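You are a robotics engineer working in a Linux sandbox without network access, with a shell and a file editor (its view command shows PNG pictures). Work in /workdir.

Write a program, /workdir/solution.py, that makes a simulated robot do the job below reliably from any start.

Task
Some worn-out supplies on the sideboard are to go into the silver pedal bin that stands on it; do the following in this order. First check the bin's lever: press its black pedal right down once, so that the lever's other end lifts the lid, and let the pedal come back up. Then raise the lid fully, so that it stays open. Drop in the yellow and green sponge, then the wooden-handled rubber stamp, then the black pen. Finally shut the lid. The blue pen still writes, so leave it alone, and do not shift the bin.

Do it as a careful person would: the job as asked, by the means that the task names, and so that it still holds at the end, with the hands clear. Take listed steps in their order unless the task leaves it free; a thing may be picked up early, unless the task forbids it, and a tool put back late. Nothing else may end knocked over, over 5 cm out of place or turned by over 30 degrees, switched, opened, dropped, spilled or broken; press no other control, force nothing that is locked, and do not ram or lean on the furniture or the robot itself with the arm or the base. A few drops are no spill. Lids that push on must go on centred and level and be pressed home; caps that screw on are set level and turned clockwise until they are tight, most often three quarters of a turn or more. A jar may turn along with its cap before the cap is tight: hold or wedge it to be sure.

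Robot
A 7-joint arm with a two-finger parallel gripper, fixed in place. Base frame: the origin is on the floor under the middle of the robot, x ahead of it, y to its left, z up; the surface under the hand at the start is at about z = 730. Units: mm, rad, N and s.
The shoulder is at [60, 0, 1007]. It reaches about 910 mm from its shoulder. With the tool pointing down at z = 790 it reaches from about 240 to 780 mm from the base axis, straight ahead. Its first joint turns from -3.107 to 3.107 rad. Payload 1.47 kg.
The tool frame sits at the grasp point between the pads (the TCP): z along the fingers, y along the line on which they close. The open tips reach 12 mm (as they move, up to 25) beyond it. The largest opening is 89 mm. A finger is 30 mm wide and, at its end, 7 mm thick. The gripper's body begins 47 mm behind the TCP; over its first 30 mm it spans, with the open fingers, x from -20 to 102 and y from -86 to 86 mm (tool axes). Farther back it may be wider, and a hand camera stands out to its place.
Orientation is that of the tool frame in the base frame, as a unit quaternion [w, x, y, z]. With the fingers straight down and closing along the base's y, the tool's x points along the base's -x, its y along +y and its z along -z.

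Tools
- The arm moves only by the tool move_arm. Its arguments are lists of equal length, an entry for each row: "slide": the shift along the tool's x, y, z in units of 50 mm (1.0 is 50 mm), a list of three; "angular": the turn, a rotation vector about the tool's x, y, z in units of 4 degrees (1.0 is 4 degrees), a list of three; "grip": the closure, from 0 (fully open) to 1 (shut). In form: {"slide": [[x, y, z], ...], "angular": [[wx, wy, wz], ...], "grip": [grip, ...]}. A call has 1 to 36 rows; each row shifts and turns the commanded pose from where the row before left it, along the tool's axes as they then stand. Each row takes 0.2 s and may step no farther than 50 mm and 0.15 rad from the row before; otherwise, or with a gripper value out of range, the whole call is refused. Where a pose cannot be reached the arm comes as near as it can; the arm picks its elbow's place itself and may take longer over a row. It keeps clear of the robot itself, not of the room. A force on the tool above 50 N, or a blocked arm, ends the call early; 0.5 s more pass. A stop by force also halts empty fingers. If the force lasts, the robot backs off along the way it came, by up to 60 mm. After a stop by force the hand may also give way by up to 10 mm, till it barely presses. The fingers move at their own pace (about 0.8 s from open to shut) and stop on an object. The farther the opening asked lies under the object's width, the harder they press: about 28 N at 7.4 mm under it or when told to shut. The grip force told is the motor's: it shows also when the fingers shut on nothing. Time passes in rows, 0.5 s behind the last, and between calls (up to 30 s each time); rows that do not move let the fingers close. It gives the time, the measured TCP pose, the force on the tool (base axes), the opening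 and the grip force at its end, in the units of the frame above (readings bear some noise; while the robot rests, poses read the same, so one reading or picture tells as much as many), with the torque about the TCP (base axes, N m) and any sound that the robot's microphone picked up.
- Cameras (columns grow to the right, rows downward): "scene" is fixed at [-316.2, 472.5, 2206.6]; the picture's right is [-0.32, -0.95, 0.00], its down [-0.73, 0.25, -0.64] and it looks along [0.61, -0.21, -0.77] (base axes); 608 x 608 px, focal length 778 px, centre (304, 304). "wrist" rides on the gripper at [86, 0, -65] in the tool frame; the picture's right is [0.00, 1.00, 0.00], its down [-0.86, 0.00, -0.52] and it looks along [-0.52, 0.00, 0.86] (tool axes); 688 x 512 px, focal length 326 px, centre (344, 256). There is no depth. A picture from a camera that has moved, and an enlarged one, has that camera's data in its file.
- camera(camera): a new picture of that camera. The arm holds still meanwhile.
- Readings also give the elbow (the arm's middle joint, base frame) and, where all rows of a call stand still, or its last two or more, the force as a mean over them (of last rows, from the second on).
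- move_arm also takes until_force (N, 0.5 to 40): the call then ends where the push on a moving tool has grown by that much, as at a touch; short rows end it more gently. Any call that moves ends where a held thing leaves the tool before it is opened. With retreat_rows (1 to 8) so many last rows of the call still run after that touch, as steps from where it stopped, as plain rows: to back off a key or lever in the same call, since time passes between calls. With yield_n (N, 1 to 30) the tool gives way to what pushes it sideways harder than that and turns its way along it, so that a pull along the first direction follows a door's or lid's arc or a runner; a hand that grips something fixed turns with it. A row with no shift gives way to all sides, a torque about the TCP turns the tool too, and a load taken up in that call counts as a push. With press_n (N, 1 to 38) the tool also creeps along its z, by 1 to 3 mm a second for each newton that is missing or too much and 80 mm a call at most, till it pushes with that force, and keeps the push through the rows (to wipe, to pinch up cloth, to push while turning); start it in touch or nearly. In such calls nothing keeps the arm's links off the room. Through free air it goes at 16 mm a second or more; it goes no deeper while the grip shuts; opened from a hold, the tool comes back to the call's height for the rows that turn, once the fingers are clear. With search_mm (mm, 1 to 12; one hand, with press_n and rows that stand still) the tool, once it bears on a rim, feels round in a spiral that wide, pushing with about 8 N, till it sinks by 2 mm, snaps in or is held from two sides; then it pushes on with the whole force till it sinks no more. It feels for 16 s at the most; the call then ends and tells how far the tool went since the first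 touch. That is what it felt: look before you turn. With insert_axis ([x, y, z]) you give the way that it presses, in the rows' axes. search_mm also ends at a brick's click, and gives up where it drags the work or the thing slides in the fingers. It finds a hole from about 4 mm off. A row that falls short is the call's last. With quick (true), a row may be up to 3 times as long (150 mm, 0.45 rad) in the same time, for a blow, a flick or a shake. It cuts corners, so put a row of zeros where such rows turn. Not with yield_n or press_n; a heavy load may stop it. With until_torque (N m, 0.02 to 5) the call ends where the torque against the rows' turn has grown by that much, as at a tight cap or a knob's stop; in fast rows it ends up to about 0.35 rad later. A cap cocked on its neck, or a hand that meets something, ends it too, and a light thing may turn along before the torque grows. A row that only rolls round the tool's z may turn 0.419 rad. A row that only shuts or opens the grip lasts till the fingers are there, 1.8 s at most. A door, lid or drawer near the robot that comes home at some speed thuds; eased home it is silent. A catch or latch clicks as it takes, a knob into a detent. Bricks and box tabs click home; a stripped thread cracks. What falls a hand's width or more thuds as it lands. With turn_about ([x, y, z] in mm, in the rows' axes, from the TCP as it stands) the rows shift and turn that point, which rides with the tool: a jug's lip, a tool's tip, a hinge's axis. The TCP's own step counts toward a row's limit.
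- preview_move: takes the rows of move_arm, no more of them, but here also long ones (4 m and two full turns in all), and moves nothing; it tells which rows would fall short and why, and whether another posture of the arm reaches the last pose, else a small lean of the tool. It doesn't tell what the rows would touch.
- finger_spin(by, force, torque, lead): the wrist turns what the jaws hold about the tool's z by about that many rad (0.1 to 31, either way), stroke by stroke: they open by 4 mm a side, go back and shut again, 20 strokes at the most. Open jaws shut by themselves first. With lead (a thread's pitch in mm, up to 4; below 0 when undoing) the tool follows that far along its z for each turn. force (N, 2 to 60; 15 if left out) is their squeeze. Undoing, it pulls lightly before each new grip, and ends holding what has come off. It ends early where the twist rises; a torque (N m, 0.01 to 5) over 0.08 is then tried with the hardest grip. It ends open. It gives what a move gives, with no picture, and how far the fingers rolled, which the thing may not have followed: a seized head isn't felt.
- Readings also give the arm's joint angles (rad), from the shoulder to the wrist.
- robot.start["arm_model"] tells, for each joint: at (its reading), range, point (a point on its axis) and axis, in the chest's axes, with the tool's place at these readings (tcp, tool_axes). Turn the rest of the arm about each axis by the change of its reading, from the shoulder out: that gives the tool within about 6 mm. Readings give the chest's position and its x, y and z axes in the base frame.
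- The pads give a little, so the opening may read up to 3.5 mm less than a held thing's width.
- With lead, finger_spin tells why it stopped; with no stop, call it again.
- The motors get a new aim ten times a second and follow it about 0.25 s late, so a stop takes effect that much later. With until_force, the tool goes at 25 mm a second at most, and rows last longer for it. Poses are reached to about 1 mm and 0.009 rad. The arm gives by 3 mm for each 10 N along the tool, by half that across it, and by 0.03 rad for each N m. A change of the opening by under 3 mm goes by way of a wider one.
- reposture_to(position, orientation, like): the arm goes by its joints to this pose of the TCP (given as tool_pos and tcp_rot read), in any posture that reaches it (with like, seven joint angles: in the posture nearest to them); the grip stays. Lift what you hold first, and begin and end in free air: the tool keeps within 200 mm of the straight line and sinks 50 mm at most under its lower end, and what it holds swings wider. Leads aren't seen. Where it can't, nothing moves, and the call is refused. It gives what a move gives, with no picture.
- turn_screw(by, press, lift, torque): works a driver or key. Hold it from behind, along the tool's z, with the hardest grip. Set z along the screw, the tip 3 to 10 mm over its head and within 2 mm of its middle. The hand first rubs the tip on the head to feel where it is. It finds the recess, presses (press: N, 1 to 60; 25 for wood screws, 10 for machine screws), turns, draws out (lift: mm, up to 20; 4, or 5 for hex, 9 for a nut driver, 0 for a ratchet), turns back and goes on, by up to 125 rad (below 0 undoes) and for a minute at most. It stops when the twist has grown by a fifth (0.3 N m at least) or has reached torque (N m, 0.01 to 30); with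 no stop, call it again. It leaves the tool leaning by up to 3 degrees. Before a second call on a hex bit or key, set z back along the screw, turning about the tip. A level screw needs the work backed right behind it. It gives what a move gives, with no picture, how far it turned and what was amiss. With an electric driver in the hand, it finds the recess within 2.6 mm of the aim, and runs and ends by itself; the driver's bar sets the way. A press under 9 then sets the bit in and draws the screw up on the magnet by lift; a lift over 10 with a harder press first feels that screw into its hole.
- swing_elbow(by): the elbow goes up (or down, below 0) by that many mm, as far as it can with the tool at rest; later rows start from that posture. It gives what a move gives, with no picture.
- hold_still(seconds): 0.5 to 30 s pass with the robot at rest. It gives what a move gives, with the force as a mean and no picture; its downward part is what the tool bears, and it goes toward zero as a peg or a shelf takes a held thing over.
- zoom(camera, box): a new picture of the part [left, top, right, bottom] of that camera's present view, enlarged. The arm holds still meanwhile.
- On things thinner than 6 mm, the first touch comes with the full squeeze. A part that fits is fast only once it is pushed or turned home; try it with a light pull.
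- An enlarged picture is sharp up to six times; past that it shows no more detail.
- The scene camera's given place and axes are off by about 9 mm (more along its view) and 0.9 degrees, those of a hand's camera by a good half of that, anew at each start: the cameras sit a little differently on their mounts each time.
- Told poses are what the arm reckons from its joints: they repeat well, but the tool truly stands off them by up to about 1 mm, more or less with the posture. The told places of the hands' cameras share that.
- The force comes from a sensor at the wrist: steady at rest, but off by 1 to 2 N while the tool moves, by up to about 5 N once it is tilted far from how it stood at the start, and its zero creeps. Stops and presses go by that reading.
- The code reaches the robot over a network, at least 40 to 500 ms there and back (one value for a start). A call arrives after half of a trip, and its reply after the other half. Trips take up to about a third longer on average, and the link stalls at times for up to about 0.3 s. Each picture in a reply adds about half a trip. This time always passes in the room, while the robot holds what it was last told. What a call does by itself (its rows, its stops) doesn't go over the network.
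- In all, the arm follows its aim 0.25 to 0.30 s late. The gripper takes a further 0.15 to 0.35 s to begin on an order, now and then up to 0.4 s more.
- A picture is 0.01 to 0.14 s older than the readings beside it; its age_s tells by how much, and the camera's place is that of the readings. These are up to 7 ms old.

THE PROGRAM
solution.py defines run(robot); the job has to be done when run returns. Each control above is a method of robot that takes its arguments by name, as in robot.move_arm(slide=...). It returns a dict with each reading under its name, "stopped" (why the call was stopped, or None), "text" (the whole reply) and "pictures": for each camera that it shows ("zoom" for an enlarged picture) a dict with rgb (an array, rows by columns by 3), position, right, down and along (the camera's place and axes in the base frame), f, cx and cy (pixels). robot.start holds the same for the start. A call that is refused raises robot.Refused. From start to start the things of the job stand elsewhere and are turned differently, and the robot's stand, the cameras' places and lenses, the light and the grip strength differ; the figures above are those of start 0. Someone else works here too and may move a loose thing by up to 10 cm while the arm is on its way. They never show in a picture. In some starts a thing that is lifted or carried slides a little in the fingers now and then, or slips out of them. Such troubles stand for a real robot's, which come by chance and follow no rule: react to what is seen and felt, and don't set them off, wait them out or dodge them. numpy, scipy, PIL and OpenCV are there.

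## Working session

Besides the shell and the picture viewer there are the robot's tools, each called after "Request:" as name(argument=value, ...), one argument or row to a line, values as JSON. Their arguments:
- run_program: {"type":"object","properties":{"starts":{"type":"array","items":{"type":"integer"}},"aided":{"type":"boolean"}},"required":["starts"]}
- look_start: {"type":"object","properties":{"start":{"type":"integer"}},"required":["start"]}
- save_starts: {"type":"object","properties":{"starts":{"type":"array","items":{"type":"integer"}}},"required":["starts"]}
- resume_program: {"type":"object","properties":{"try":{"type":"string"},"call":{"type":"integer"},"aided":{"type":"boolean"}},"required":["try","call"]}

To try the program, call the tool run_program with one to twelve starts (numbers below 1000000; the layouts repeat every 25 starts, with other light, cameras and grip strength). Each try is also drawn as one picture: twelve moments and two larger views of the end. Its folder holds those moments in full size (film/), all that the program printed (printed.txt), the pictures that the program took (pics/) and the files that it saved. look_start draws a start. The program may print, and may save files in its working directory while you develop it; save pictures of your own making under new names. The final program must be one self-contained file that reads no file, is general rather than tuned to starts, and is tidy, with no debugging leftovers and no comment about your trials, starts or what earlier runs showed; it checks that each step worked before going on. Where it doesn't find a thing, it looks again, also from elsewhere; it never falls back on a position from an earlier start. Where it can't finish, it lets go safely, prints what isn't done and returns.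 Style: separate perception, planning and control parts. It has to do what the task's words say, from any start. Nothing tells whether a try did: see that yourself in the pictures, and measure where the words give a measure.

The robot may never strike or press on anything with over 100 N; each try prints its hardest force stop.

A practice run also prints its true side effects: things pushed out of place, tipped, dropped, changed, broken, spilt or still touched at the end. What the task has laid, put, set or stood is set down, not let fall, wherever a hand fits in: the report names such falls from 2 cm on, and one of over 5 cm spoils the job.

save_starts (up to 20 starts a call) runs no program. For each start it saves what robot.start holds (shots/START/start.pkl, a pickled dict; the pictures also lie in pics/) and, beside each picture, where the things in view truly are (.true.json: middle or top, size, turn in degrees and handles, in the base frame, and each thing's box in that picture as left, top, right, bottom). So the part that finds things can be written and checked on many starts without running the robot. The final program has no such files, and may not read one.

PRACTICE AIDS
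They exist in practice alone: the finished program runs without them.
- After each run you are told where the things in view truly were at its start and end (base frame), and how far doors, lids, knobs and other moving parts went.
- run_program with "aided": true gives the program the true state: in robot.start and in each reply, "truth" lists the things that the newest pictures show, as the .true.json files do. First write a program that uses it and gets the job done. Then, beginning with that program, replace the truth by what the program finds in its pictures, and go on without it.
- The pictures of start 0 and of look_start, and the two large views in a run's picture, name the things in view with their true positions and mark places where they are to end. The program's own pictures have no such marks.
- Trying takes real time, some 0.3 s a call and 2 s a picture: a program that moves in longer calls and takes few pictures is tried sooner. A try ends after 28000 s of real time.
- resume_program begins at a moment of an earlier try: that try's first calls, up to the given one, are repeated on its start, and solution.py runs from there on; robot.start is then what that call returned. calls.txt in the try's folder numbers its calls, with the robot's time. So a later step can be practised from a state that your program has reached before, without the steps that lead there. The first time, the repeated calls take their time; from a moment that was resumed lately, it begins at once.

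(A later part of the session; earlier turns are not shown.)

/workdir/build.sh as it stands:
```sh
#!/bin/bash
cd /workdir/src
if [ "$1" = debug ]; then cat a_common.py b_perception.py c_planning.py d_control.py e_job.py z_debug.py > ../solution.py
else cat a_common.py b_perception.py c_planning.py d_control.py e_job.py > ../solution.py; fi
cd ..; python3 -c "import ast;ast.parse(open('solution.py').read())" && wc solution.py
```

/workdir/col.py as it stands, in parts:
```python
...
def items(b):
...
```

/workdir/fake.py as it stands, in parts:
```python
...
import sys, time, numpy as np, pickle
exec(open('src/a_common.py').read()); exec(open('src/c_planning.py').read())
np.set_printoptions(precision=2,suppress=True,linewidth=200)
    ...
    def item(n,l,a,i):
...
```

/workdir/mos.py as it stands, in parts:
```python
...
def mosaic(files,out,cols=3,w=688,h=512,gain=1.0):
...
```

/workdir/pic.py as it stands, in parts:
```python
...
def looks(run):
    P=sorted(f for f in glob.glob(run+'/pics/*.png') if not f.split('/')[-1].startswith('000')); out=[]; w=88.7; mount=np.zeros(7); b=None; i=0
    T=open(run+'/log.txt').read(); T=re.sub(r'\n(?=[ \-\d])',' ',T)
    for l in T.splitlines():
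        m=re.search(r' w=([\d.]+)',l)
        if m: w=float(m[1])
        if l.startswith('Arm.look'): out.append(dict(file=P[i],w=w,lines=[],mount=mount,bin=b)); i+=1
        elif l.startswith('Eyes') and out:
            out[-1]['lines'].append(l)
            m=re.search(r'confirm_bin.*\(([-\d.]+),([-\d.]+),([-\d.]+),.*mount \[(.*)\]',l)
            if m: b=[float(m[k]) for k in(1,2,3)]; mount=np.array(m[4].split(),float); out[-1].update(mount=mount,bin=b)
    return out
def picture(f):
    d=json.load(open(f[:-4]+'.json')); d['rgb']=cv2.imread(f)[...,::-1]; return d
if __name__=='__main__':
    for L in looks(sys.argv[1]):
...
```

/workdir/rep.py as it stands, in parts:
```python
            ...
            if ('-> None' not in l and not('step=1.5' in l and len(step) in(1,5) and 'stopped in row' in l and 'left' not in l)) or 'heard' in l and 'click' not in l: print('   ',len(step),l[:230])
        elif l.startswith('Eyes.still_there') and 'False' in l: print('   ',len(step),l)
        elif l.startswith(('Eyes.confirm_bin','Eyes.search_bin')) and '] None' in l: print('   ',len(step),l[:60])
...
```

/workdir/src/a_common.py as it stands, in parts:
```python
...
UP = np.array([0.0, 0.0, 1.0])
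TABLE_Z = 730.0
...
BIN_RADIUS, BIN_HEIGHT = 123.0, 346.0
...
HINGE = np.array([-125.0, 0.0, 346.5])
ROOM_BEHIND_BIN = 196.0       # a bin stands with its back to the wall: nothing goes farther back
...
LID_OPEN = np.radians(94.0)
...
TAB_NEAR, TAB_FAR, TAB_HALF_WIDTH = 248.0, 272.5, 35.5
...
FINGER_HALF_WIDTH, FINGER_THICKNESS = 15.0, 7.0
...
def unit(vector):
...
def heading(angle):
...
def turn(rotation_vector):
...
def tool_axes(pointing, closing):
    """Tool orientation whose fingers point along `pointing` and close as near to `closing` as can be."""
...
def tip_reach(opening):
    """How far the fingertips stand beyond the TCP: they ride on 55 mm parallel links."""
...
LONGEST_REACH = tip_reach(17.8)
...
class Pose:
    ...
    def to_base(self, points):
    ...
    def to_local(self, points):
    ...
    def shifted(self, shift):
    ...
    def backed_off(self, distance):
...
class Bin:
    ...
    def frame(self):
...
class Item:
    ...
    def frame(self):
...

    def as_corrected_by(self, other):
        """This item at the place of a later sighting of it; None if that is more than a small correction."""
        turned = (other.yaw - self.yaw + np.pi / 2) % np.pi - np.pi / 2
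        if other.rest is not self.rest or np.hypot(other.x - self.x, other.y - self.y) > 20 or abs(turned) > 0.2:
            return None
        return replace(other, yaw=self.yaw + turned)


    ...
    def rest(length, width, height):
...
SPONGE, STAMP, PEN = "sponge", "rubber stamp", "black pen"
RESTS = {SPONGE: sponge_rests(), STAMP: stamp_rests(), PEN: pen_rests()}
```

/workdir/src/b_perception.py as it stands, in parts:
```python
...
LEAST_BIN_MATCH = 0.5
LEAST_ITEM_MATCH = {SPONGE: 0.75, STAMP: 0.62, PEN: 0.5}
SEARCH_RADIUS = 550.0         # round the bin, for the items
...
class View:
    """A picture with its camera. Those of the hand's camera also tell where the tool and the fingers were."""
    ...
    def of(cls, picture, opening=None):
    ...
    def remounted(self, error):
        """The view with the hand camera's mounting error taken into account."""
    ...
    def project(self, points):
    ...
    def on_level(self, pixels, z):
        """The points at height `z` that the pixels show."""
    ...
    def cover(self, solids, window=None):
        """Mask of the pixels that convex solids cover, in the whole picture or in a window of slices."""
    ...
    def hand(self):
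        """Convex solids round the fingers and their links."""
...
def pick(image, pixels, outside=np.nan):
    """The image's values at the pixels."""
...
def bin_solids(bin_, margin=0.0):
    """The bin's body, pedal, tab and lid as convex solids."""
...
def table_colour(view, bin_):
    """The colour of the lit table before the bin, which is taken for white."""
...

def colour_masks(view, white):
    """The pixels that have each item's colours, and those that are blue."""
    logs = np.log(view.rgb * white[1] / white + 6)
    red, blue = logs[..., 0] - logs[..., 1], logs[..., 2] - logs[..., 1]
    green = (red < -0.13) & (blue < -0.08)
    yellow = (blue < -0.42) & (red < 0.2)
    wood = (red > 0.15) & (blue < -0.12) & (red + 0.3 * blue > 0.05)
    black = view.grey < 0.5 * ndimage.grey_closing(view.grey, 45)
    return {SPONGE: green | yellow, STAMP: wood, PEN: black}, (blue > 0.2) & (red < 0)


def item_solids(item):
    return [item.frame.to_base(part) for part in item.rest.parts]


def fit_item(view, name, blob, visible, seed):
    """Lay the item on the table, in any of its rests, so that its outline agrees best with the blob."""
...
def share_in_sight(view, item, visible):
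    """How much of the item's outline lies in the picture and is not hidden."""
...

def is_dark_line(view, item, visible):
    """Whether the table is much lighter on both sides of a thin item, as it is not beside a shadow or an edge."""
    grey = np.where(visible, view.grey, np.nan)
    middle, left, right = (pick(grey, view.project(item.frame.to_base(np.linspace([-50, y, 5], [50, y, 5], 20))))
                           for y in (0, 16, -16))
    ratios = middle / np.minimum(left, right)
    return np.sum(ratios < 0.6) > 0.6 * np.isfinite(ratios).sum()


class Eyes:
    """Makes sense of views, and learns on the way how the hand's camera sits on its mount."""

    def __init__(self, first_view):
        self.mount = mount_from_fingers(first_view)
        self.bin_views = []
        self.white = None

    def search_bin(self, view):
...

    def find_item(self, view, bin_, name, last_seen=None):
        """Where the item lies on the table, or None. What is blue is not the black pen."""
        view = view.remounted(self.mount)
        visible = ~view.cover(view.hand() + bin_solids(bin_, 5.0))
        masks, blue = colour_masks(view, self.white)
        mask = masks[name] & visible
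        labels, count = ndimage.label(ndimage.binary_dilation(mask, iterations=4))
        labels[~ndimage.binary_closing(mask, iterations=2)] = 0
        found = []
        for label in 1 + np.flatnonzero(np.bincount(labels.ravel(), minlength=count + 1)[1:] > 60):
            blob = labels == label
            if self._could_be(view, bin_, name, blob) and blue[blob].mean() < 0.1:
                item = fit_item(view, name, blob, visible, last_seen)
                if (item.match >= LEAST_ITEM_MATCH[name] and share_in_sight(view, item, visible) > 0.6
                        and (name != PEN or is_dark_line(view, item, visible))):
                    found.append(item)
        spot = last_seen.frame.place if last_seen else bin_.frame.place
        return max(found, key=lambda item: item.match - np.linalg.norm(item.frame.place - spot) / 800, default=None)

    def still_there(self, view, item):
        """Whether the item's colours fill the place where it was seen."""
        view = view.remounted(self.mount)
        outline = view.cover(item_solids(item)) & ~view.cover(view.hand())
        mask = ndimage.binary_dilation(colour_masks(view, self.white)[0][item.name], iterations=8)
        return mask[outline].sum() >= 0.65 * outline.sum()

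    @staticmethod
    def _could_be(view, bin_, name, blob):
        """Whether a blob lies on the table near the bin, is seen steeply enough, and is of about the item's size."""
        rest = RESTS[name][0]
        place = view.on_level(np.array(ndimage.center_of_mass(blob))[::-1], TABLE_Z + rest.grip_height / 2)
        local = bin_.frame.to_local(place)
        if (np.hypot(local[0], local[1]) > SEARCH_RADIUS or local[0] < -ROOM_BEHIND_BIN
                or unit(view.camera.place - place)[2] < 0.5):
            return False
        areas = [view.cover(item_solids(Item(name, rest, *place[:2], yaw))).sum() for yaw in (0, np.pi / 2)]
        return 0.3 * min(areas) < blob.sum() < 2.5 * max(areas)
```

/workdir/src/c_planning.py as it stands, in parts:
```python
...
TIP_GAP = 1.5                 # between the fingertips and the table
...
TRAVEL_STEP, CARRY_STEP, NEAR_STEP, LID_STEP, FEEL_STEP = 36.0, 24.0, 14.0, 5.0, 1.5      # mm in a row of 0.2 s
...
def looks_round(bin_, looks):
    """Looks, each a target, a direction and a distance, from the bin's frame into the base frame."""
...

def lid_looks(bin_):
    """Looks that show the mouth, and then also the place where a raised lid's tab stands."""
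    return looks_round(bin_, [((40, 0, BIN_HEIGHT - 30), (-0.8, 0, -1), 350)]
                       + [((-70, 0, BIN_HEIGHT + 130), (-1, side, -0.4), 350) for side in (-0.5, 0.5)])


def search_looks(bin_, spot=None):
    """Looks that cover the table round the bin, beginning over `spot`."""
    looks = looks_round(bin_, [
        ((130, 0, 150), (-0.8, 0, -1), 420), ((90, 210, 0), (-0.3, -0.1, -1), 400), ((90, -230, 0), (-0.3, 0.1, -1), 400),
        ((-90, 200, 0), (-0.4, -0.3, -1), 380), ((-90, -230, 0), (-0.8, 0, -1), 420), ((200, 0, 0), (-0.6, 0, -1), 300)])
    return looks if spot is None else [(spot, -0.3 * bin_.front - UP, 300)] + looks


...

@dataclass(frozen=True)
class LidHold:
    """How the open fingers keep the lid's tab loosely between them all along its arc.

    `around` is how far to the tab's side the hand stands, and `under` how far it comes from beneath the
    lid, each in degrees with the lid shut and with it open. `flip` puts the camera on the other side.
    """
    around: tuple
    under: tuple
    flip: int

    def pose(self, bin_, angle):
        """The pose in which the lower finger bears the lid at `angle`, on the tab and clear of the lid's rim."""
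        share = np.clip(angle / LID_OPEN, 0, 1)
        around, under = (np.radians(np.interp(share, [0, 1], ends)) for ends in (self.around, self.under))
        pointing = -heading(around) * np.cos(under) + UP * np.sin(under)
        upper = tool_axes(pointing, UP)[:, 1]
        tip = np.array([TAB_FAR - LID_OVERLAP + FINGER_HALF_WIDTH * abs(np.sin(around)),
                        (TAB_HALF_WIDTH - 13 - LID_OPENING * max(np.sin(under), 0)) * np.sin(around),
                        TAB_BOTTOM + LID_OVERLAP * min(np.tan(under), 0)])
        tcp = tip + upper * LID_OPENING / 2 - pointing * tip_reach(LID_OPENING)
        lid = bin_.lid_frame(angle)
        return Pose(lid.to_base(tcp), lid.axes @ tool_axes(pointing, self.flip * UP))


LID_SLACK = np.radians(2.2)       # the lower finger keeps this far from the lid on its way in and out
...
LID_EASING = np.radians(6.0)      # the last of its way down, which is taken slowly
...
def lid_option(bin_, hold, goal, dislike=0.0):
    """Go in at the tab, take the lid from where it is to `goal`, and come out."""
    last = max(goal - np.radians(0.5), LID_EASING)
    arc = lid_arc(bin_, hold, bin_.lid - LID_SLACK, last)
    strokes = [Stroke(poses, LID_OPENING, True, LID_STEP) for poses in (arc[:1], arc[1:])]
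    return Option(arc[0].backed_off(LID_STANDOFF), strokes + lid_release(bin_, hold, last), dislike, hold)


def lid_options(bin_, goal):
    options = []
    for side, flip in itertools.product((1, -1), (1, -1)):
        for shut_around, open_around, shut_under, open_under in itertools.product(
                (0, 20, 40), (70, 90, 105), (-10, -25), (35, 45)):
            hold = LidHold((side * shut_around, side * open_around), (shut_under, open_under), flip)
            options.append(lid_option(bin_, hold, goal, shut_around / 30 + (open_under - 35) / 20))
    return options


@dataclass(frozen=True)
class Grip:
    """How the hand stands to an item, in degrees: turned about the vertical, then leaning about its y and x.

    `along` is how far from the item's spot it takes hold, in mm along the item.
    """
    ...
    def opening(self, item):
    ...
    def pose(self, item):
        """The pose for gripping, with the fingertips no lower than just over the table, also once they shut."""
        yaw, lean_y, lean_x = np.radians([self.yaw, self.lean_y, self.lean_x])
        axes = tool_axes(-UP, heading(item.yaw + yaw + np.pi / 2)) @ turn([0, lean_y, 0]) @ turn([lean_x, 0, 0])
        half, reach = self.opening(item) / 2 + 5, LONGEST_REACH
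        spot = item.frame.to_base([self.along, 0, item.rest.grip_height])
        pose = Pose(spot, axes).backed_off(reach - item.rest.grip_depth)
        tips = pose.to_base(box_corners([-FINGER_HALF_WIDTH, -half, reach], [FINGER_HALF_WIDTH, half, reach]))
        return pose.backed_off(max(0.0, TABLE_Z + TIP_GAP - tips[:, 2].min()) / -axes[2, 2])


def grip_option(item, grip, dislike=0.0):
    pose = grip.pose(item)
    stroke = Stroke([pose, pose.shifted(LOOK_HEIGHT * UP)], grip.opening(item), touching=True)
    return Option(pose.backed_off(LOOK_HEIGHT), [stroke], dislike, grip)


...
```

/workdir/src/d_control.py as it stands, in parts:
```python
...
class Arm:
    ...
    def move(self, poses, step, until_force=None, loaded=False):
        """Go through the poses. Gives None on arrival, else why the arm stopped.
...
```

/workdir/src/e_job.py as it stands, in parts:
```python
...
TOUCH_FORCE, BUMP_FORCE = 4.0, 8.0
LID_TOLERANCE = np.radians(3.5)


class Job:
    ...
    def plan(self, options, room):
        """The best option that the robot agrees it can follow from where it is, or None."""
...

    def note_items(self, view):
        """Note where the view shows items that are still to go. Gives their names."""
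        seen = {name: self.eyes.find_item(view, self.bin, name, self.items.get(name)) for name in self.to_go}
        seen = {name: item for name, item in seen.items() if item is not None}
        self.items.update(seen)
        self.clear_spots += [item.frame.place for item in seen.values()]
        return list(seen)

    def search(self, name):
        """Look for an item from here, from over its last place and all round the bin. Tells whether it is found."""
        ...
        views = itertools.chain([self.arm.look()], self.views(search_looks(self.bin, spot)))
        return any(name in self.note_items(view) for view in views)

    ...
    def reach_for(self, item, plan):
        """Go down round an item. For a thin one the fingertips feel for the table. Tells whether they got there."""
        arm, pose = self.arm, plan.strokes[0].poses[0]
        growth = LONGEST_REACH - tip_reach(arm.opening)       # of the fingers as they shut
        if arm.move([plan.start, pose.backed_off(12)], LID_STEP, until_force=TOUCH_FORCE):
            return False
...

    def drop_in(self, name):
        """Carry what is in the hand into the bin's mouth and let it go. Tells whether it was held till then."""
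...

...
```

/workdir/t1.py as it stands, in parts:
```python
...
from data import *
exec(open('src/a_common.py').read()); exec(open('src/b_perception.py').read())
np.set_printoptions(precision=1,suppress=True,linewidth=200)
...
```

View /workdir/my/m.png

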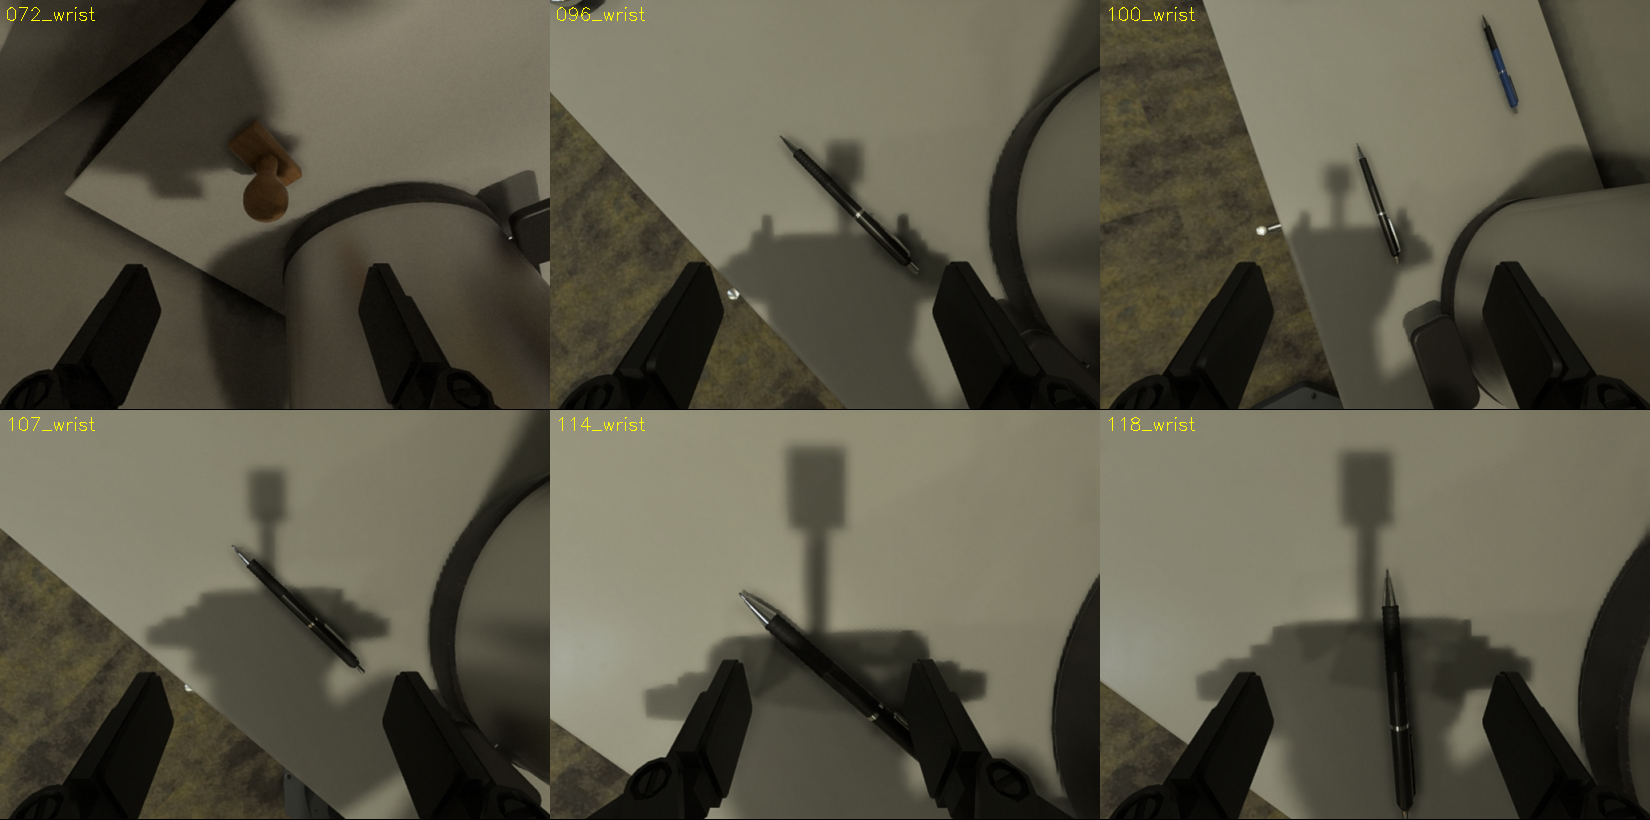

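```bash
cd /workdir; cat > t5.py <<'EOF'
"""Item finder on every recorded hand-camera picture: misses and false finds."""
import sys,glob,re,numpy as np,multiprocessing as mp
exec(open('src/a_common.py').read()); exec(open('src/b_perception.py').read())
from pic import looks,picture
HOME={SPONGE:(130,210,0),STAMP:(-10,210,90),PEN:(149,-175,90)}
ST=[(540,300,180),(590,250,180),(640,250,180),(735,42,135),(665,-170,135)]
def one(run):
    out=[]; stats=[]; E=Eyes.__new__(Eyes); E.white=None
    T=re.sub(r'\n(?=[ \-\d])',' ',open(run+'/log.txt').read()).splitlines(); gone=[]; g=set(); cur=0
    for l in T:
        if l.startswith('Arm.look'): gone.append(set(g))
        if l.startswith('Eyes.still_there'): g.add(list(RESTS)[cur]); gone[-1]=set(g)
        if l.startswith('Job.throw_away'): cur+=1
    lid=0
    for L,g in zip(looks(run),gone):
        if L['bin'] is None or 'scene' in L['file']: continue
        for l in L['lines']:
            m=re.search(r'lid_angle.*\] ([\d.]+)',l)
            if m: lid=np.radians(float(m[1]))
        b=Bin(*L['bin'][:2],np.radians(L['bin'][2]),lid); t=min(ST,key=lambda s:np.hypot(s[0]-b.x,s[1]-b.y)); t=Bin(t[0],t[1],np.radians(t[2]))
        v=View.of(picture(L['file']),L['w']); E.mount=L['mount']; vv=v.remounted(E.mount)
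        if E.white is None: E.white=table_colour(vv,b)
        vis=~vv.cover(vv.hand()+bin_solids(b,5.))
        for n in NAMES:
            p=t.frame.to_base([*HOME[n][:2],0]); nom=Item(n,RESTS[n][0],p[0],p[1],t.yaw+np.radians(HOME[n][2]))
            f=E.find_item(v,b,n); tag=f"{L['file'][5:-10].replace('/pics','')} {n[-6:]}"
            due=n not in g and share_in_sight(vv,nom,vis)>0.85 and unit(vv.camera.place-p)[2]>0.55
            if f is None:
                if due: out.append(f'MISS  {tag}')
            else:
                d=t.frame.to_local(f.frame.place)[:2]-HOME[n][:2]
                if np.hypot(*d)>9 or (n in g and 0): out.append(f"{'off' if n not in g else 'later'}   {tag} at {(d+HOME[n][:2]).round()} m{f.match:.2f} rest {[r is f.rest for r in RESTS[n]].index(True)}")
                else: stats.append((n,f.match,*d))
    return out,stats
NAMES=[{'pen':PEN,'stamp':STAMP,'sponge':SPONGE}[a] for a in sys.argv[1].split(',')]
if __name__=='__main__':
    runs=[r for a in sys.argv[2:] for r in sorted(glob.glob('runs/'+a+'*')) if glob.glob(r+'/log.txt')]
    with mp.Pool(2) as P: R=P.map(one,runs)
    for o,_ in R:
        for l in o: print(l)
    for n in NAMES:
        S=np.array([s[1:] for _,ss in R for s in ss if s[0]==n]); print(n,len(S),'match',np.percentile(S[:,0],[0,5,50,100]).round(2),'mean',S[:,1:].mean(0).round(1),'sd',S[:,1:].std(0).round(1),'max',np.abs(S[:,1:]).max(0).round(1))
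EOF
export OMP_NUM_THREADS=1; time python3 t5.py pen,stamp,sponge 009 010 012
```

```text
later   009_start0/099 ck pen at [ 150. -162.] m0.76 rest 0
off   010_start1/008 ck pen at [ 153. -166.] m0.72 rest 0
later   010_start1/118 ck pen at [ 151. -164.] m0.77 rest 0
off   010_start23/061 ck pen at [-188.  318.] m0.68 rest 0
later   010_start4/103 ck pen at [ 149. -166.] m0.77 rest 0
later   010_start4/110 ck pen at [ 201. -137.] m0.87 rest 0
later   010_start4/113 ck pen at [ 201. -137.] m0.89 rest 0
later   010_start4/120 ck pen at [ 200. -137.] m0.86 rest 0
later   010_start8/101 ck pen at [ 148. -161.] m0.83 rest 0
later   012_start100/081  stamp at [ 417. -430.] m0.80 rest 2
later   012_start102/083  stamp at [-13. 457.] m0.69 rest 0
later   012_start103/087  stamp at [-16. 422.] m0.80 rest 0
later   012_start104/105 ck pen at [-189.  323.] m0.63 rest 0
off   012_start105/075 ck pen at [ 91. 304.] m0.74 rest 0
off   012_start106/071 ck pen at [-58. 305.] m0.55 rest 0
later   012_start106/084  stamp at [382. 310.] m0.79 rest 2
MISS  012_start116/096 ck pen
MISS  012_start116/097 ck pen
MISS  012_start116/100 ck pen
later   012_start116/118 ck pen at [ 163. -163.] m0.84 rest 0
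later   012_start116/121 ck pen at [ 161. -165.] m0.73 rest 0
later   012_start116/128 ck pen at [ 162. -163.] m0.77 rest 0
off   012_start117/081 ck pen at [-194.  335.] m0.73 rest 0
later   012_start119/087  stamp at [ -1. 453.] m0.80 rest 2
off   012_start123/072 ck pen at [-27. 305.] m0.58 rest 0
later   012_start123/084  stamp at [344. 345.] m0.89 rest 2
later   012_start123/113 ck pen at [ 149. -165.] m0.69 rest 0
black pen 98 match [0.7  0.72 0.81 0.91] mean [0.9 1.4] sd [1.3 2.4] max [4.4 8.1]
rubber stamp 88 match [0.77 0.81 0.88 0.97] mean [-0. -0.] sd [1.9 1.8] max [5.9 6.3]
sponge 79 match [0.92 0.93 0.96 0.99] mean [0.2 0.5] sd [1.4 1.3] max [3.3 4.8]
real	0m43.718s
user	1m17.049s
sys	0m1.116s
```

```bash
cd /workdir; r() { echo runs/$1/pics/$2_wrist.png; }; python3 mos.py $(r 010_start23 061) $(r 012_start104 105) $(r 012_start105 075) $(r 012_start117 081) $(r 012_start103 087) $(r 012_start123 084) -c 3 -w 500 -H 372 -g 1.2
```

```text
(no output)
```

View /workdir/my/m.png

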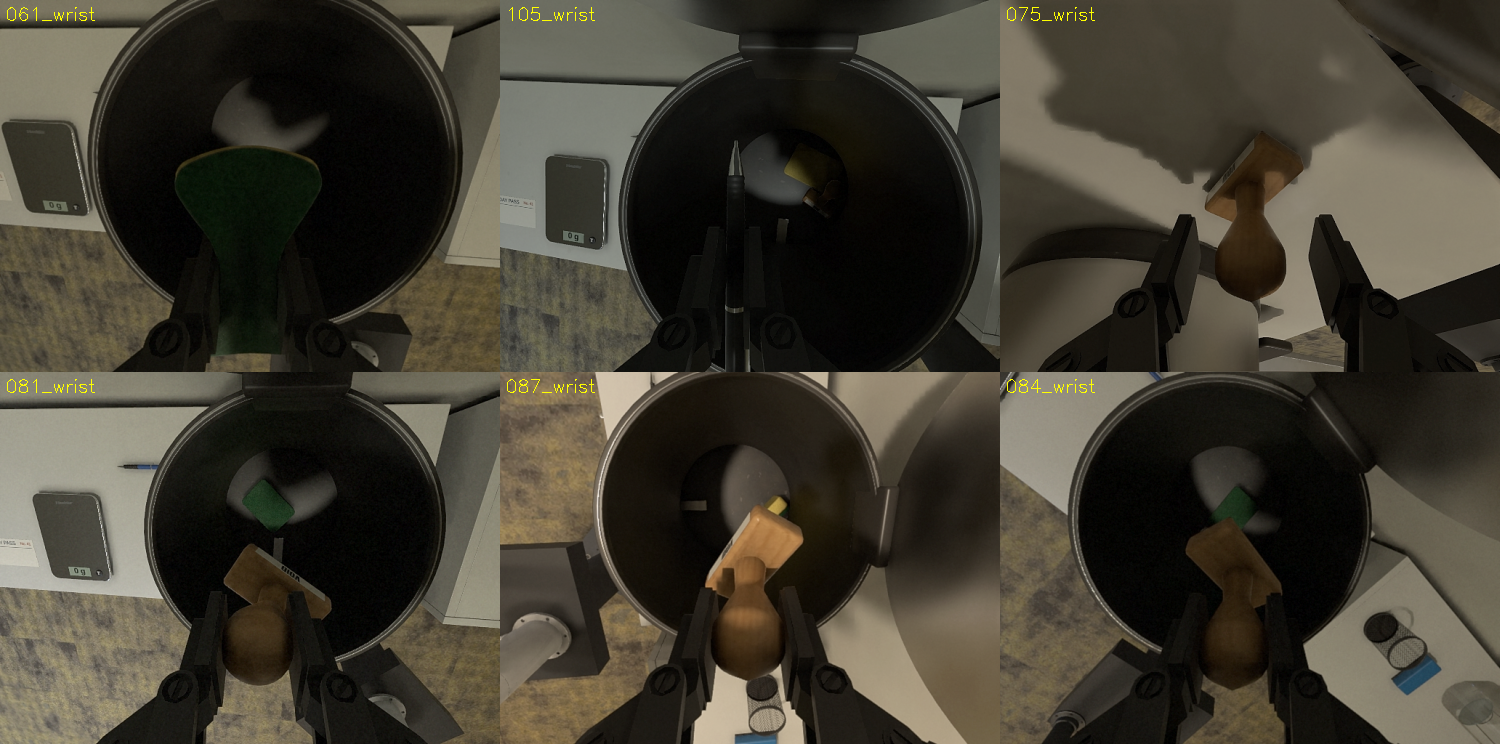

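```bash
cd /workdir; python3 - <<'EOF'
p='src/b_perception.py'; s=open(p).read()
def between(a,b): return s[s.index(a):s.index(b)]
s=s.replace(between('def colour_masks(','def item_solids('),'''def tints(view, white):
    """How much more red and how much more blue than green each pixel is, as logarithms."""
    logs = np.log(view.rgb * white[1] / white + 6)
    return logs[..., 0] - logs[..., 1], logs[..., 2] - logs[..., 1]


def colour_masks(view, white, name):
    """Masks of the pixels that have an item's colours. Black comes in grades, to part it from deep shadows."""
    red, blue = tints(view, white)
    if name == SPONGE:
        return [((red < -0.13) & (blue < -0.08)) | ((blue < -0.42) & (red < 0.2))]
    if name == STAMP:
        return [(red > 0.15) & (blue < -0.12) & (red + 0.3 * blue > 0.05)]
    surroundings = ndimage.grey_closing(view.grey, 45)
    return [view.grey < grade * surroundings for grade in (0.5, 0.37, 0.26)]


def blobs(mask):
    """The mask's patches, each joined across small gaps."""
    labels, count = ndimage.label(ndimage.binary_dilation(mask, iterations=4))
    labels[~ndimage.binary_closing(mask, iterations=2)] = 0
    return [labels == label for label in 1 + np.flatnonzero(np.bincount(labels.ravel(), minlength=count + 1)[1:] > 60)]


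''')
s=s.replace(between('def is_dark_line(','class Eyes:'),'''def is_black_pen(view, white, item, visible):
    """Whether it has no blue, and is much darker than the table at its sides and ends, unlike a gap or a shadow."""
    def grey_along(first, last):
        return pick(np.where(visible, view.grey, np.nan), view.project(item.frame.to_base(np.linspace(first, last, 20))))

    middle, left, right = (grey_along([-50, y, 5], [50, y, 5]) for y in (0, 16, -16))
    ratios = middle / np.minimum(left, right)
    ends = np.concatenate([grey_along([x, -10, 0], [x, 10, 0]) for x in (-82, 82)])
    red, blue = (tint[view.cover(item_solids(item)) & visible] for tint in tints(view, white))
    return (np.sum(ratios < 0.6) > 0.6 * np.isfinite(ratios).sum() and np.mean((blue > 0.2) & (red < 0)) < 0.1
            and np.isfinite(ends).any() and np.nanmin(ends) > 1.3 * np.nanmedian(middle))


''')
s=s.replace(between('    def find_item(','    @staticmethod\n    def _could_be'),'''    def find_item(self, view, bin_, name, last_seen=None):
        """Where the item lies on the table, or None. Of several likely places, those near its last one count more."""
        view = view.remounted(self.mount)
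        visible = ~view.cover(view.hand() + bin_solids(bin_, 5.0))
        fits = [fit_item(view, name, blob, visible, last_seen) for mask in colour_masks(view, self.white, name)
                for blob in blobs(mask & visible) if self._could_be(view, bin_, name, blob)]
        found = [item for item in fits
                 if item.match >= LEAST_ITEM_MATCH[name] and share_in_sight(view, item, visible) > 0.6
                 and (name != PEN or is_black_pen(view, self.white, item, visible))]
        spot = (last_seen or bin_).frame.place
        return max(found, key=lambda item: item.match - np.linalg.norm(item.frame.place - spot) / 800, default=None)

    def still_there(self, view, item):
        """Whether the item's colours fill the place where it was seen."""
        view = view.remounted(self.mount)
        outline = view.cover(item_solids(item)) & ~view.cover(view.hand())
        mask = ndimage.binary_dilation(colour_masks(view, self.white, item.name)[0], iterations=8)
        return mask[outline].sum() >= 0.65 * outline.sum()

''')
s=s.replace("local[0] < -ROOM_BEHIND_BIN\n","local[0] < 20 - ROOM_BEHIND_BIN\n")
s=s.replace("STAMP: 0.62, PEN: 0.5}","STAMP: 0.62, PEN: 0.58}")
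open(p,'w').write(s)
EOF
export OMP_NUM_THREADS=1; time python3 t5.py pen 009 010 012
```

```text
later   009_start0/099 ck pen at [ 150. -160.] m0.79 rest 0
off   010_start1/008 ck pen at [ 153. -166.] m0.72 rest 0
later   010_start1/118 ck pen at [ 151. -165.] m0.78 rest 0
later   010_start4/103 ck pen at [ 149. -166.] m0.77 rest 0
later   010_start4/110 ck pen at [ 201. -137.] m0.87 rest 0
later   010_start4/113 ck pen at [ 201. -137.] m0.89 rest 0
off   010_start8/094 ck pen at [ 148. -164.] m0.81 rest 0
later   010_start8/101 ck pen at [ 148. -161.] m0.83 rest 0
later   012_start106/130 ck pen at [-190.  342.] m0.59 rest 0
MISS  012_start116/097 ck pen
later   012_start116/118 ck pen at [ 163. -163.] m0.84 rest 0
later   012_start116/121 ck pen at [ 161. -165.] m0.73 rest 0
later   012_start116/128 ck pen at [ 162. -163.] m0.77 rest 0
later   012_start123/113 ck pen at [ 149. -164.] m0.69 rest 0
black pen 99 match [0.68 0.72 0.81 0.91] mean [0.8 1.4] sd [1.3 2.5] max [4.4 8.4]
real	0m38.313s
user	1m12.715s
sys	0m0.708s
```

```bash
cd /workdir; cat > t6.py <<'EOF'
import sys,glob,re,numpy as np
exec(open('src/a_common.py').read()); exec(open('src/b_perception.py').read())
from pic import looks,picture
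from mos import mosaic
run='runs/'+sys.argv[1]; Ls=[L for L in looks(run) if L['bin']]; ims=[]
L=Ls[0]; b=Bin(*L['bin'][:2],np.radians(L['bin'][2])); white=table_colour(View.of(picture(L['file']),L['w']).remounted(L['mount']),b)
for L in Ls:
    if L['file'].split('/')[-1][:3] not in sys.argv[2:]: continue
    b=Bin(*L['bin'][:2],np.radians(L['bin'][2]),LID_OPEN); v=View.of(picture(L['file']),L['w']).remounted(L['mount']); vis=~v.cover(v.hand()+bin_solids(b,5.))
    for m in colour_masks(v,white,PEN):
        im=v.rgb[...,::-1].astype(np.uint8).copy(); im[m&vis,2]=255; ims.append(im)
        for bl in blobs(m&vis):
            if Eyes._could_be(v,b,PEN,bl):
                it=fit_item(v,PEN,bl,vis,None); print(L['file'][-13:],b.frame.to_local(it.frame.place).round(),round(it.match,2),round(share_in_sight(v,it,vis),2),is_black_pen(v,white,it,vis))
        print('-')
mosaic(ims,'my/m.png',3,460,342,1.2)
EOF
python3 t6.py 012_start116 096 097
```

```text
096_wrist.png [ 151. -169.    0.] 0.68 1.0 False
-
096_wrist.png [ 151. -172.    0.] 0.72 1.0 True
-
096_wrist.png [ 152. -175.    0.] 0.53 1.0 False
-
097_wrist.png [ 152. -169.    0.] 0.67 1.0 False
-
097_wrist.png [ 151. -172.    0.] 0.72 1.0 False
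-
097_wrist.png [ 152. -176.    0.] 0.54 1.0 False
-
```

View /workdir/my/m.png

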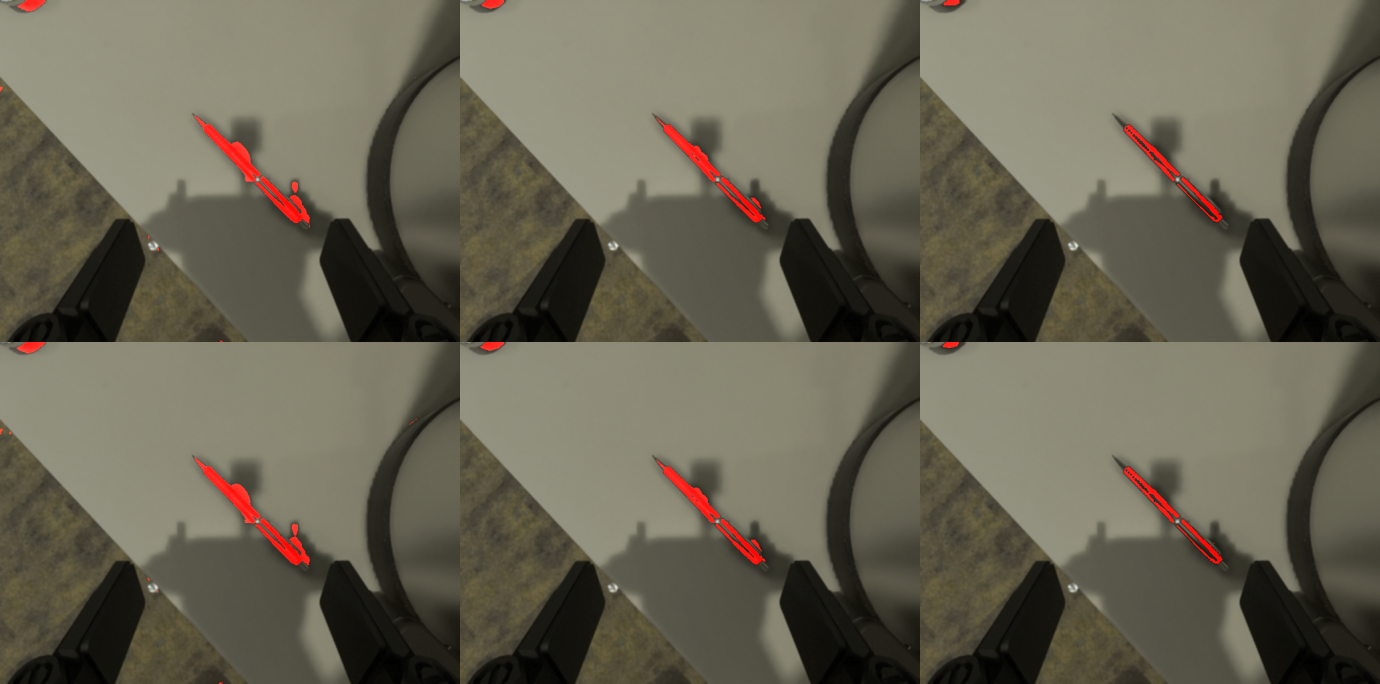

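```bash
cd /workdir; python3 - <<'EOF'
p='src/b_perception.py'; s=open(p).read()
s=s.replace('''    def grey_along(first, last):
        return pick(np.where(visible, view.grey, np.nan), view.project(item.frame.to_base(np.linspace(first, last, 20))))

    middle, left, right = (grey_along([-50, y, 5], [50, y, 5]) for y in (0, 16, -16))
    ratios = middle / np.minimum(left, right)
''','''    def grey_along(first, last):
        return pick(grey, view.project(item.frame.to_base(np.linspace(first, last, 20))))

    grey = np.where(visible, view.grey, np.nan)
    middle, sides = (np.min([grey_along([-50, y, 5], [50, y, 5]) for y in ys], 0) for ys in ((-3, 0, 3), (-16, 16)))
    ratios = middle / sides
''')
s=s.replace("np.nanmin(ends) > 1.3 * np.nanmedian(middle))","np.nanmin(ends) > 1.5 * np.nanmedian(middle))")
open(p,'w').write(s)
EOF
export OMP_NUM_THREADS=1; python3 t5.py pen 009 010 012; cat > t7.py <<'EOF'
"""How blue is the blue pen, and how well would it match as the black one?"""
import sys,glob,re,numpy as np
exec(open('src/a_common.py').read()); exec(open('src/b_perception.py').read())
from pic import looks,picture
S=[];K=[]
for run in [r for a in sys.argv[1:] for r in sorted(glob.glob('runs/'+a+'*'))]:
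    Ls=[L for L in looks(run) if L['bin'] and 'wrist' in L['file']]
    L=Ls[0]; b=Bin(*L['bin'][:2],np.radians(L['bin'][2])); white=table_colour(View.of(picture(L['file']),L['w']).remounted(L['mount']),b)
    for L in Ls:
        b=Bin(*L['bin'][:2],np.radians(L['bin'][2]),LID_OPEN); v=View.of(picture(L['file']),L['w']).remounted(L['mount']); vis=~v.cover(v.hand()+bin_solids(b,5.))
        for m in colour_masks(v,white,PEN):
            for bl in blobs(m&vis):
                c=b.frame.to_local(v.on_level(np.array(ndimage.center_of_mass(bl))[::-1],735))
                isblue=np.hypot(c[0]+80,c[1]+300)<70; isblack=np.hypot(c[0]-149,c[1]+175)<20
                if (isblue or isblack) and Eyes._could_be(v,b,PEN,bl):
                    it=fit_item(v,PEN,bl,vis,None)
                    if it.match>0.45 and share_in_sight(v,it,vis)>0.6:
                        red,blue=(t[v.cover(item_solids(it))&vis] for t in tints(v,white)); (S if isblue else K).append((np.mean((blue>0.2)&(red<0)),it.match,np.mean((blue-red)>0.25)))
for A in (S,K): print(len(A),np.percentile(A,[0,5,50,95,100],axis=0).T.round(2))
EOF
python3 t7.py 009 010 012
```

```text
later   009_start0/099 ck pen at [ 150. -160.] m0.79 rest 0
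off   010_start1/008 ck pen at [ 153. -166.] m0.72 rest 0
later   010_start1/118 ck pen at [ 151. -165.] m0.78 rest 0
later   010_start4/103 ck pen at [ 149. -166.] m0.77 rest 0
later   010_start4/110 ck pen at [ 201. -137.] m0.87 rest 0
later   010_start4/113 ck pen at [ 201. -137.] m0.89 rest 0
off   010_start8/094 ck pen at [ 148. -164.] m0.81 rest 0
later   010_start8/101 ck pen at [ 148. -161.] m0.83 rest 0
later   012_start106/130 ck pen at [-190.  342.] m0.59 rest 0
later   012_start116/118 ck pen at [ 163. -163.] m0.84 rest 0
later   012_start116/121 ck pen at [ 161. -165.] m0.73 rest 0
later   012_start116/128 ck pen at [ 162. -163.] m0.77 rest 0
later   012_start123/113 ck pen at [ 149. -164.] m0.69 rest 0
black pen 100 match [0.68 0.72 0.81 0.91] mean [0.8 1.4] sd [1.3 2.5] max [4.4 8.4]
42 [[0.21 0.27 0.5  0.88 0.9 ]
 [0.46 0.47 0.54 0.77 0.83]
 [0.23 0.29 0.53 0.88 0.91]]
298 [[0.   0.   0.   0.   0.  ]
 [0.45 0.52 0.75 0.88 0.91]
 [0.   0.   0.   0.   0.  ]]
```

```bash
cd /workdir; python3 - <<'EOF'
p='src/b_perception.py'; s=open(p).read()
s=s.replace("np.mean((blue > 0.2) & (red < 0)) < 0.1\n","np.mean(blue - red > 0.25) < 0.06\n")
open(p,'w').write(s)

p='src/c_planning.py'; s=open(p).read()
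def between(a,b): return s[s.index(a):s.index(b)]
s=s.replace(between('def lid_looks(','def search_looks('),'''def lid_looks(bin_):
    """Looks that show the mouth, and then the place where a raised lid's tab stands."""
    tab = HINGE + TAB_NEAR * UP
    return looks_round(bin_, [((40, 0, BIN_HEIGHT - 30), (-0.8, 0, -1), 350)]
                       + [(tab, (-1, side, 0), 300) for side in (-0.5, 0.5, 0)])


''')
s=s.replace('''    lid, each in degrees with the lid shut and with it open. `flip` puts the camera on the other side.
    """
    around: tuple
    under: tuple
    flip: int
''','''    lid, each in degrees with the lid shut and with it open. The camera is kept away from the lid.
    """
    around: tuple
    under: tuple
''')
s=s.replace("tool_axes(pointing, self.flip * UP)","tool_axes(pointing, np.sign(self.around[1]) * UP)")
s=s.replace("    last = max(goal - np.radians(0.5), LID_EASING)\n","    last = max(goal - LID_SLACK / 2, LID_EASING)\n")
s=s.replace(between('def lid_options(','@dataclass(frozen=True)\nclass Grip'),'''def lid_options(bin_, goal):
    """To pull an open lid forward, the upper finger has to reach behind the tab, so the hand comes from its side."""
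    open_arounds = (70, 90, 105) if goal else (90, 105)
    return [lid_option(bin_, LidHold((side * shut_around, side * open_around), (shut_under, open_under)), goal,
                       shut_around / 30 + (open_under - 35) / 20)
            for side, shut_around, open_around, shut_under, open_under
            in itertools.product((1, -1), (0, 20, 40), open_arounds, (-10, -25), (35, 45))]


def fingertip_depth(axes, opening):
    """How far under the TCP the fingertips' lowest corner is."""
    return np.abs(axes[2]) @ [FINGER_HALF_WIDTH, opening / 2 + 5, tip_reach(opening)]


''')
s=s.replace(between('        """The pose for gripping, with','def grip_option('),'''        """The pose for gripping, with the fingertips no lower than just over the table, also as they shut.

        Leaning fingers take a low thing with their lower corners.
        """
        rest, (yaw, lean_y, lean_x) = item.rest, np.radians([self.yaw, self.lean_y, self.lean_x])
        axes = tool_axes(-UP, heading(item.yaw + yaw + np.pi / 2)) @ turn([0, lean_y, 0]) @ turn([lean_x, 0, 0])
        slope = axes[2, 0]
        off_middle = max(0.0, FINGER_HALF_WIDTH - rest.grip_height / (2 * abs(slope) + 1e-6))
        pinch = [-np.sign(slope) * off_middle, 0, LONGEST_REACH - rest.grip_depth]
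        place = item.frame.to_base([self.along, 0, rest.grip_height]) - axes @ pinch
        depth = fingertip_depth(axes, np.linspace(0, self.opening(item), 5)).max()
        return Pose(np.append(place[:2], max(place[2], TABLE_Z + TIP_GAP + depth)), axes)


''')
s=s.replace('''    return np.abs(axes[2]) @ [FINGER_HALF_WIDTH, opening / 2 + 5, tip_reach(opening)]
''','''    x, y, z = np.abs(axes[2])
    return x * FINGER_HALF_WIDTH + y * (opening / 2 + 5) + z * tip_reach(opening)
''')
open(p,'w').write(s)

p='src/e_job.py'; s=open(p).read()
s=s.replace(between('    def note_items(','    def search('),'''    def note_items(self, view, sought=None):
        """Note where the view shows the items still to go, and give their names. Only the sought one may be far off."""
        seen = []
        for name in self.to_go:
            before = self.items.get(name)
            item = self.eyes.find_item(view, self.bin, name, before)
            if item and (before is None or name == sought or item.distance_to(before) < NUDGE):
                self.items[name] = item
                self.clear_spots.append(item.frame.place)
                seen.append(name)
        return seen

''')
s=s.replace("return any(name in self.note_items(view) for view in views)","return any(name in self.note_items(view, sought=name) for view in views)")
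s=s.replace("LID_TOLERANCE = np.radians(3.5)\n","LID_TOLERANCE = np.radians(3.5)\nNUDGE = 120.0         # how far someone else may have moved a thing\n")
s=s.replace(between("        growth = LONGEST_REACH - tip_reach","    def drop_in("),'''        sinking = fingertip_depth(pose.axes, item.rest.grip_width) - fingertip_depth(pose.axes, arm.opening)
        if arm.move([plan.start, pose.backed_off(12)], LID_STEP, until_force=TOUCH_FORCE):
            return False
        way = [pose, pose.shifted(-(sinking + 9) * UP)] if item.rest.thin else [pose]
        if arm.move(way, FEEL_STEP, until_force=TOUCH_FORCE):
            if arm.pose.place[2] > pose.place[2] + 3:
                return False
            arm.move([arm.aim.shifted((max(sinking, 0) + 0.4) * UP)], FEEL_STEP)
        return True

''')
s=s.replace('''        """Go down round an item. For a thin one the fingertips feel for the table. Tells whether they got there."""
''','''        """Go down round an item, and tell whether the fingers got there.

        For a thin item they feel for the table, and rise again by as much as they will sink when they shut.
        """
''')
open(p,'w').write(s)

p='src/a_common.py'; s=open(p).read()
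s=s.replace('''    def as_corrected_by(self, other):''','''    def distance_to(self, other):
        return np.hypot(other.x - self.x, other.y - self.y)

    def as_corrected_by(self, other):''')
s=s.replace("np.hypot(other.x - self.x, other.y - self.y) > 20 or","self.distance_to(other) > 20 or")
open(p,'w').write(s)
p='src/b_perception.py'; s=open(p).read()
s=s.replace('''        spot = (last_seen or bin_).frame.place
        return max(found, key=lambda item: item.match - np.linalg.norm(item.frame.place - spot) / 800, default=None)
''','''        return max(found, key=lambda item: item.match - item.distance_to(last_seen or bin_) / 800, default=None)
''')
open(p,'w').write(s)
EOF
python3 fake.py | grep -v route | grep -E "^[0-9]|open|shut|pen|NONE" | cut -c1-200
```

```text
0
    open 122 cost 10.1 z [ 0.92 -0.   -0.39] x [0. 1. 0.] LidHold(around=(0, 105), under=(-25, 35)) q [ 2.04 -1.02 -1.14  1.92  0.55 -0.01 -1.34] 2.4s
    grip black pen 2 cost 11.4 z [ 0.11 -0.39 -0.91] x [ 0.24 -0.88  0.41] Grip(yaw=195, lean_y=24, lean_x=0, along=0) q [ 0.66  0.86  0.67  1.28 -0.72  1.56  2.7 ] 1.9s
    shut 65 cost 9.2 z [ 0.55  0.83 -0.05] x [0.03 0.04 1.  ] LidHold(around=(0, 90), under=(-25, 35)) q [-0.2  -1.5   1.08  2.59  0.65  0.66 -1.08] 0.8s
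1
    open 115 cost 10.3 z [ 0.92 -0.   -0.39] x [0. 1. 0.] LidHold(around=(0, 105), under=(-25, 35)) q [ 2.04 -0.96 -1.27  1.72  0.67  0.22 -1.43] 2.4s
    grip black pen 49 cost 5.2 z [ 0.09 -0.21 -0.97] x [-0.   -0.98  0.21] Grip(yaw=180, lean_y=12, lean_x=5, along=0) q [ 1.05  0.55 -0.16  1.64 -0.13  1.07  2.53] 1.7s
    shut 63 cost 9.7 z [ 0.55  0.83 -0.05] x [0.03 0.04 1.  ] LidHold(around=(0, 90), under=(-25, 35)) q [-0.1  -1.17  0.91  2.73  0.17  0.35 -0.86] 1.1s
23
    open 100 cost 10.8 z [ 0.92 -0.   -0.39] x [0. 1. 0.] LidHold(around=(0, 105), under=(-25, 35)) q [ 2.22 -0.86 -1.49  1.47  0.82  0.37 -1.51] 2.2s
    grip black pen 37 cost 6.1 z [ 0.09 -0.21 -0.97] x [-0.   -0.98  0.21] Grip(yaw=180, lean_y=12, lean_x=5, along=0) q [ 0.77  0.66  0.11  1.46 -0.3   1.15  2.56] 1.9s
    shut 37 cost 9.8 z [ 0.55  0.83 -0.05] x [0.03 0.04 1.  ] LidHold(around=(0, 90), under=(-25, 35)) q [-0.36 -1.13  1.06  2.63  0.61  0.25 -1.23] 1.2s
4
    open 121 cost 9.8 z [ 0.65 -0.65 -0.39] x [0.71 0.71 0.  ] LidHold(around=(0, 70), under=(-25, 35)) q [ 0.24  0.22 -0.54  1.22  0.85  0.65 -0.99] 2.7s
    grip black pen 26 cost 19.0 z [ 0.59  0.07 -0.81] x [0.78 0.21 0.59] Grip(yaw=-30, lean_y=36, lean_x=-5, along=-25) q [ 0.84  0.93 -0.56  1.43  0.5   0.31 -0.05] 1.5s
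    shut 18 cost 11.0 z [ 0.98  0.2  -0.05] x [0.05 0.   1.  ] LidHold(around=(0, 90), under=(-25, 35)) q [ 0.61  0.13  0.13  1.82 -1.23  1.39  0.34] 0.8s
6
    open 77 cost 10.0 z [ 0.65 -0.65 -0.39] x [0.71 0.71 0.  ] LidHold(around=(0, 105), under=(-25, 35)) q [ 1.48 -1.06 -1.31  1.66  0.22  0.08 -1.11] 2.5s
    grip black pen 72 cost 5.4 z [-0.08 -0.21 -0.97] x [-0.69 -0.69  0.21] Grip(yaw=180, lean_y=12, lean_x=5, along=0) q [ 0.39  0.78 -0.34  1.3   0.04  1.21  2.46] 1.7s
    shut 57 cost 9.5 z [ 0.98  0.2  -0.05] x [0.05 0.   1.  ] LidHold(around=(0, 90), under=(-25, 35)) q [-0.99 -1.    1.    2.55 -0.1   0.35 -0.57] 1.3s
```

```bash
cd /workdir; ./build.sh debug
```

```text
 1617  9144 78430 solution.py
```

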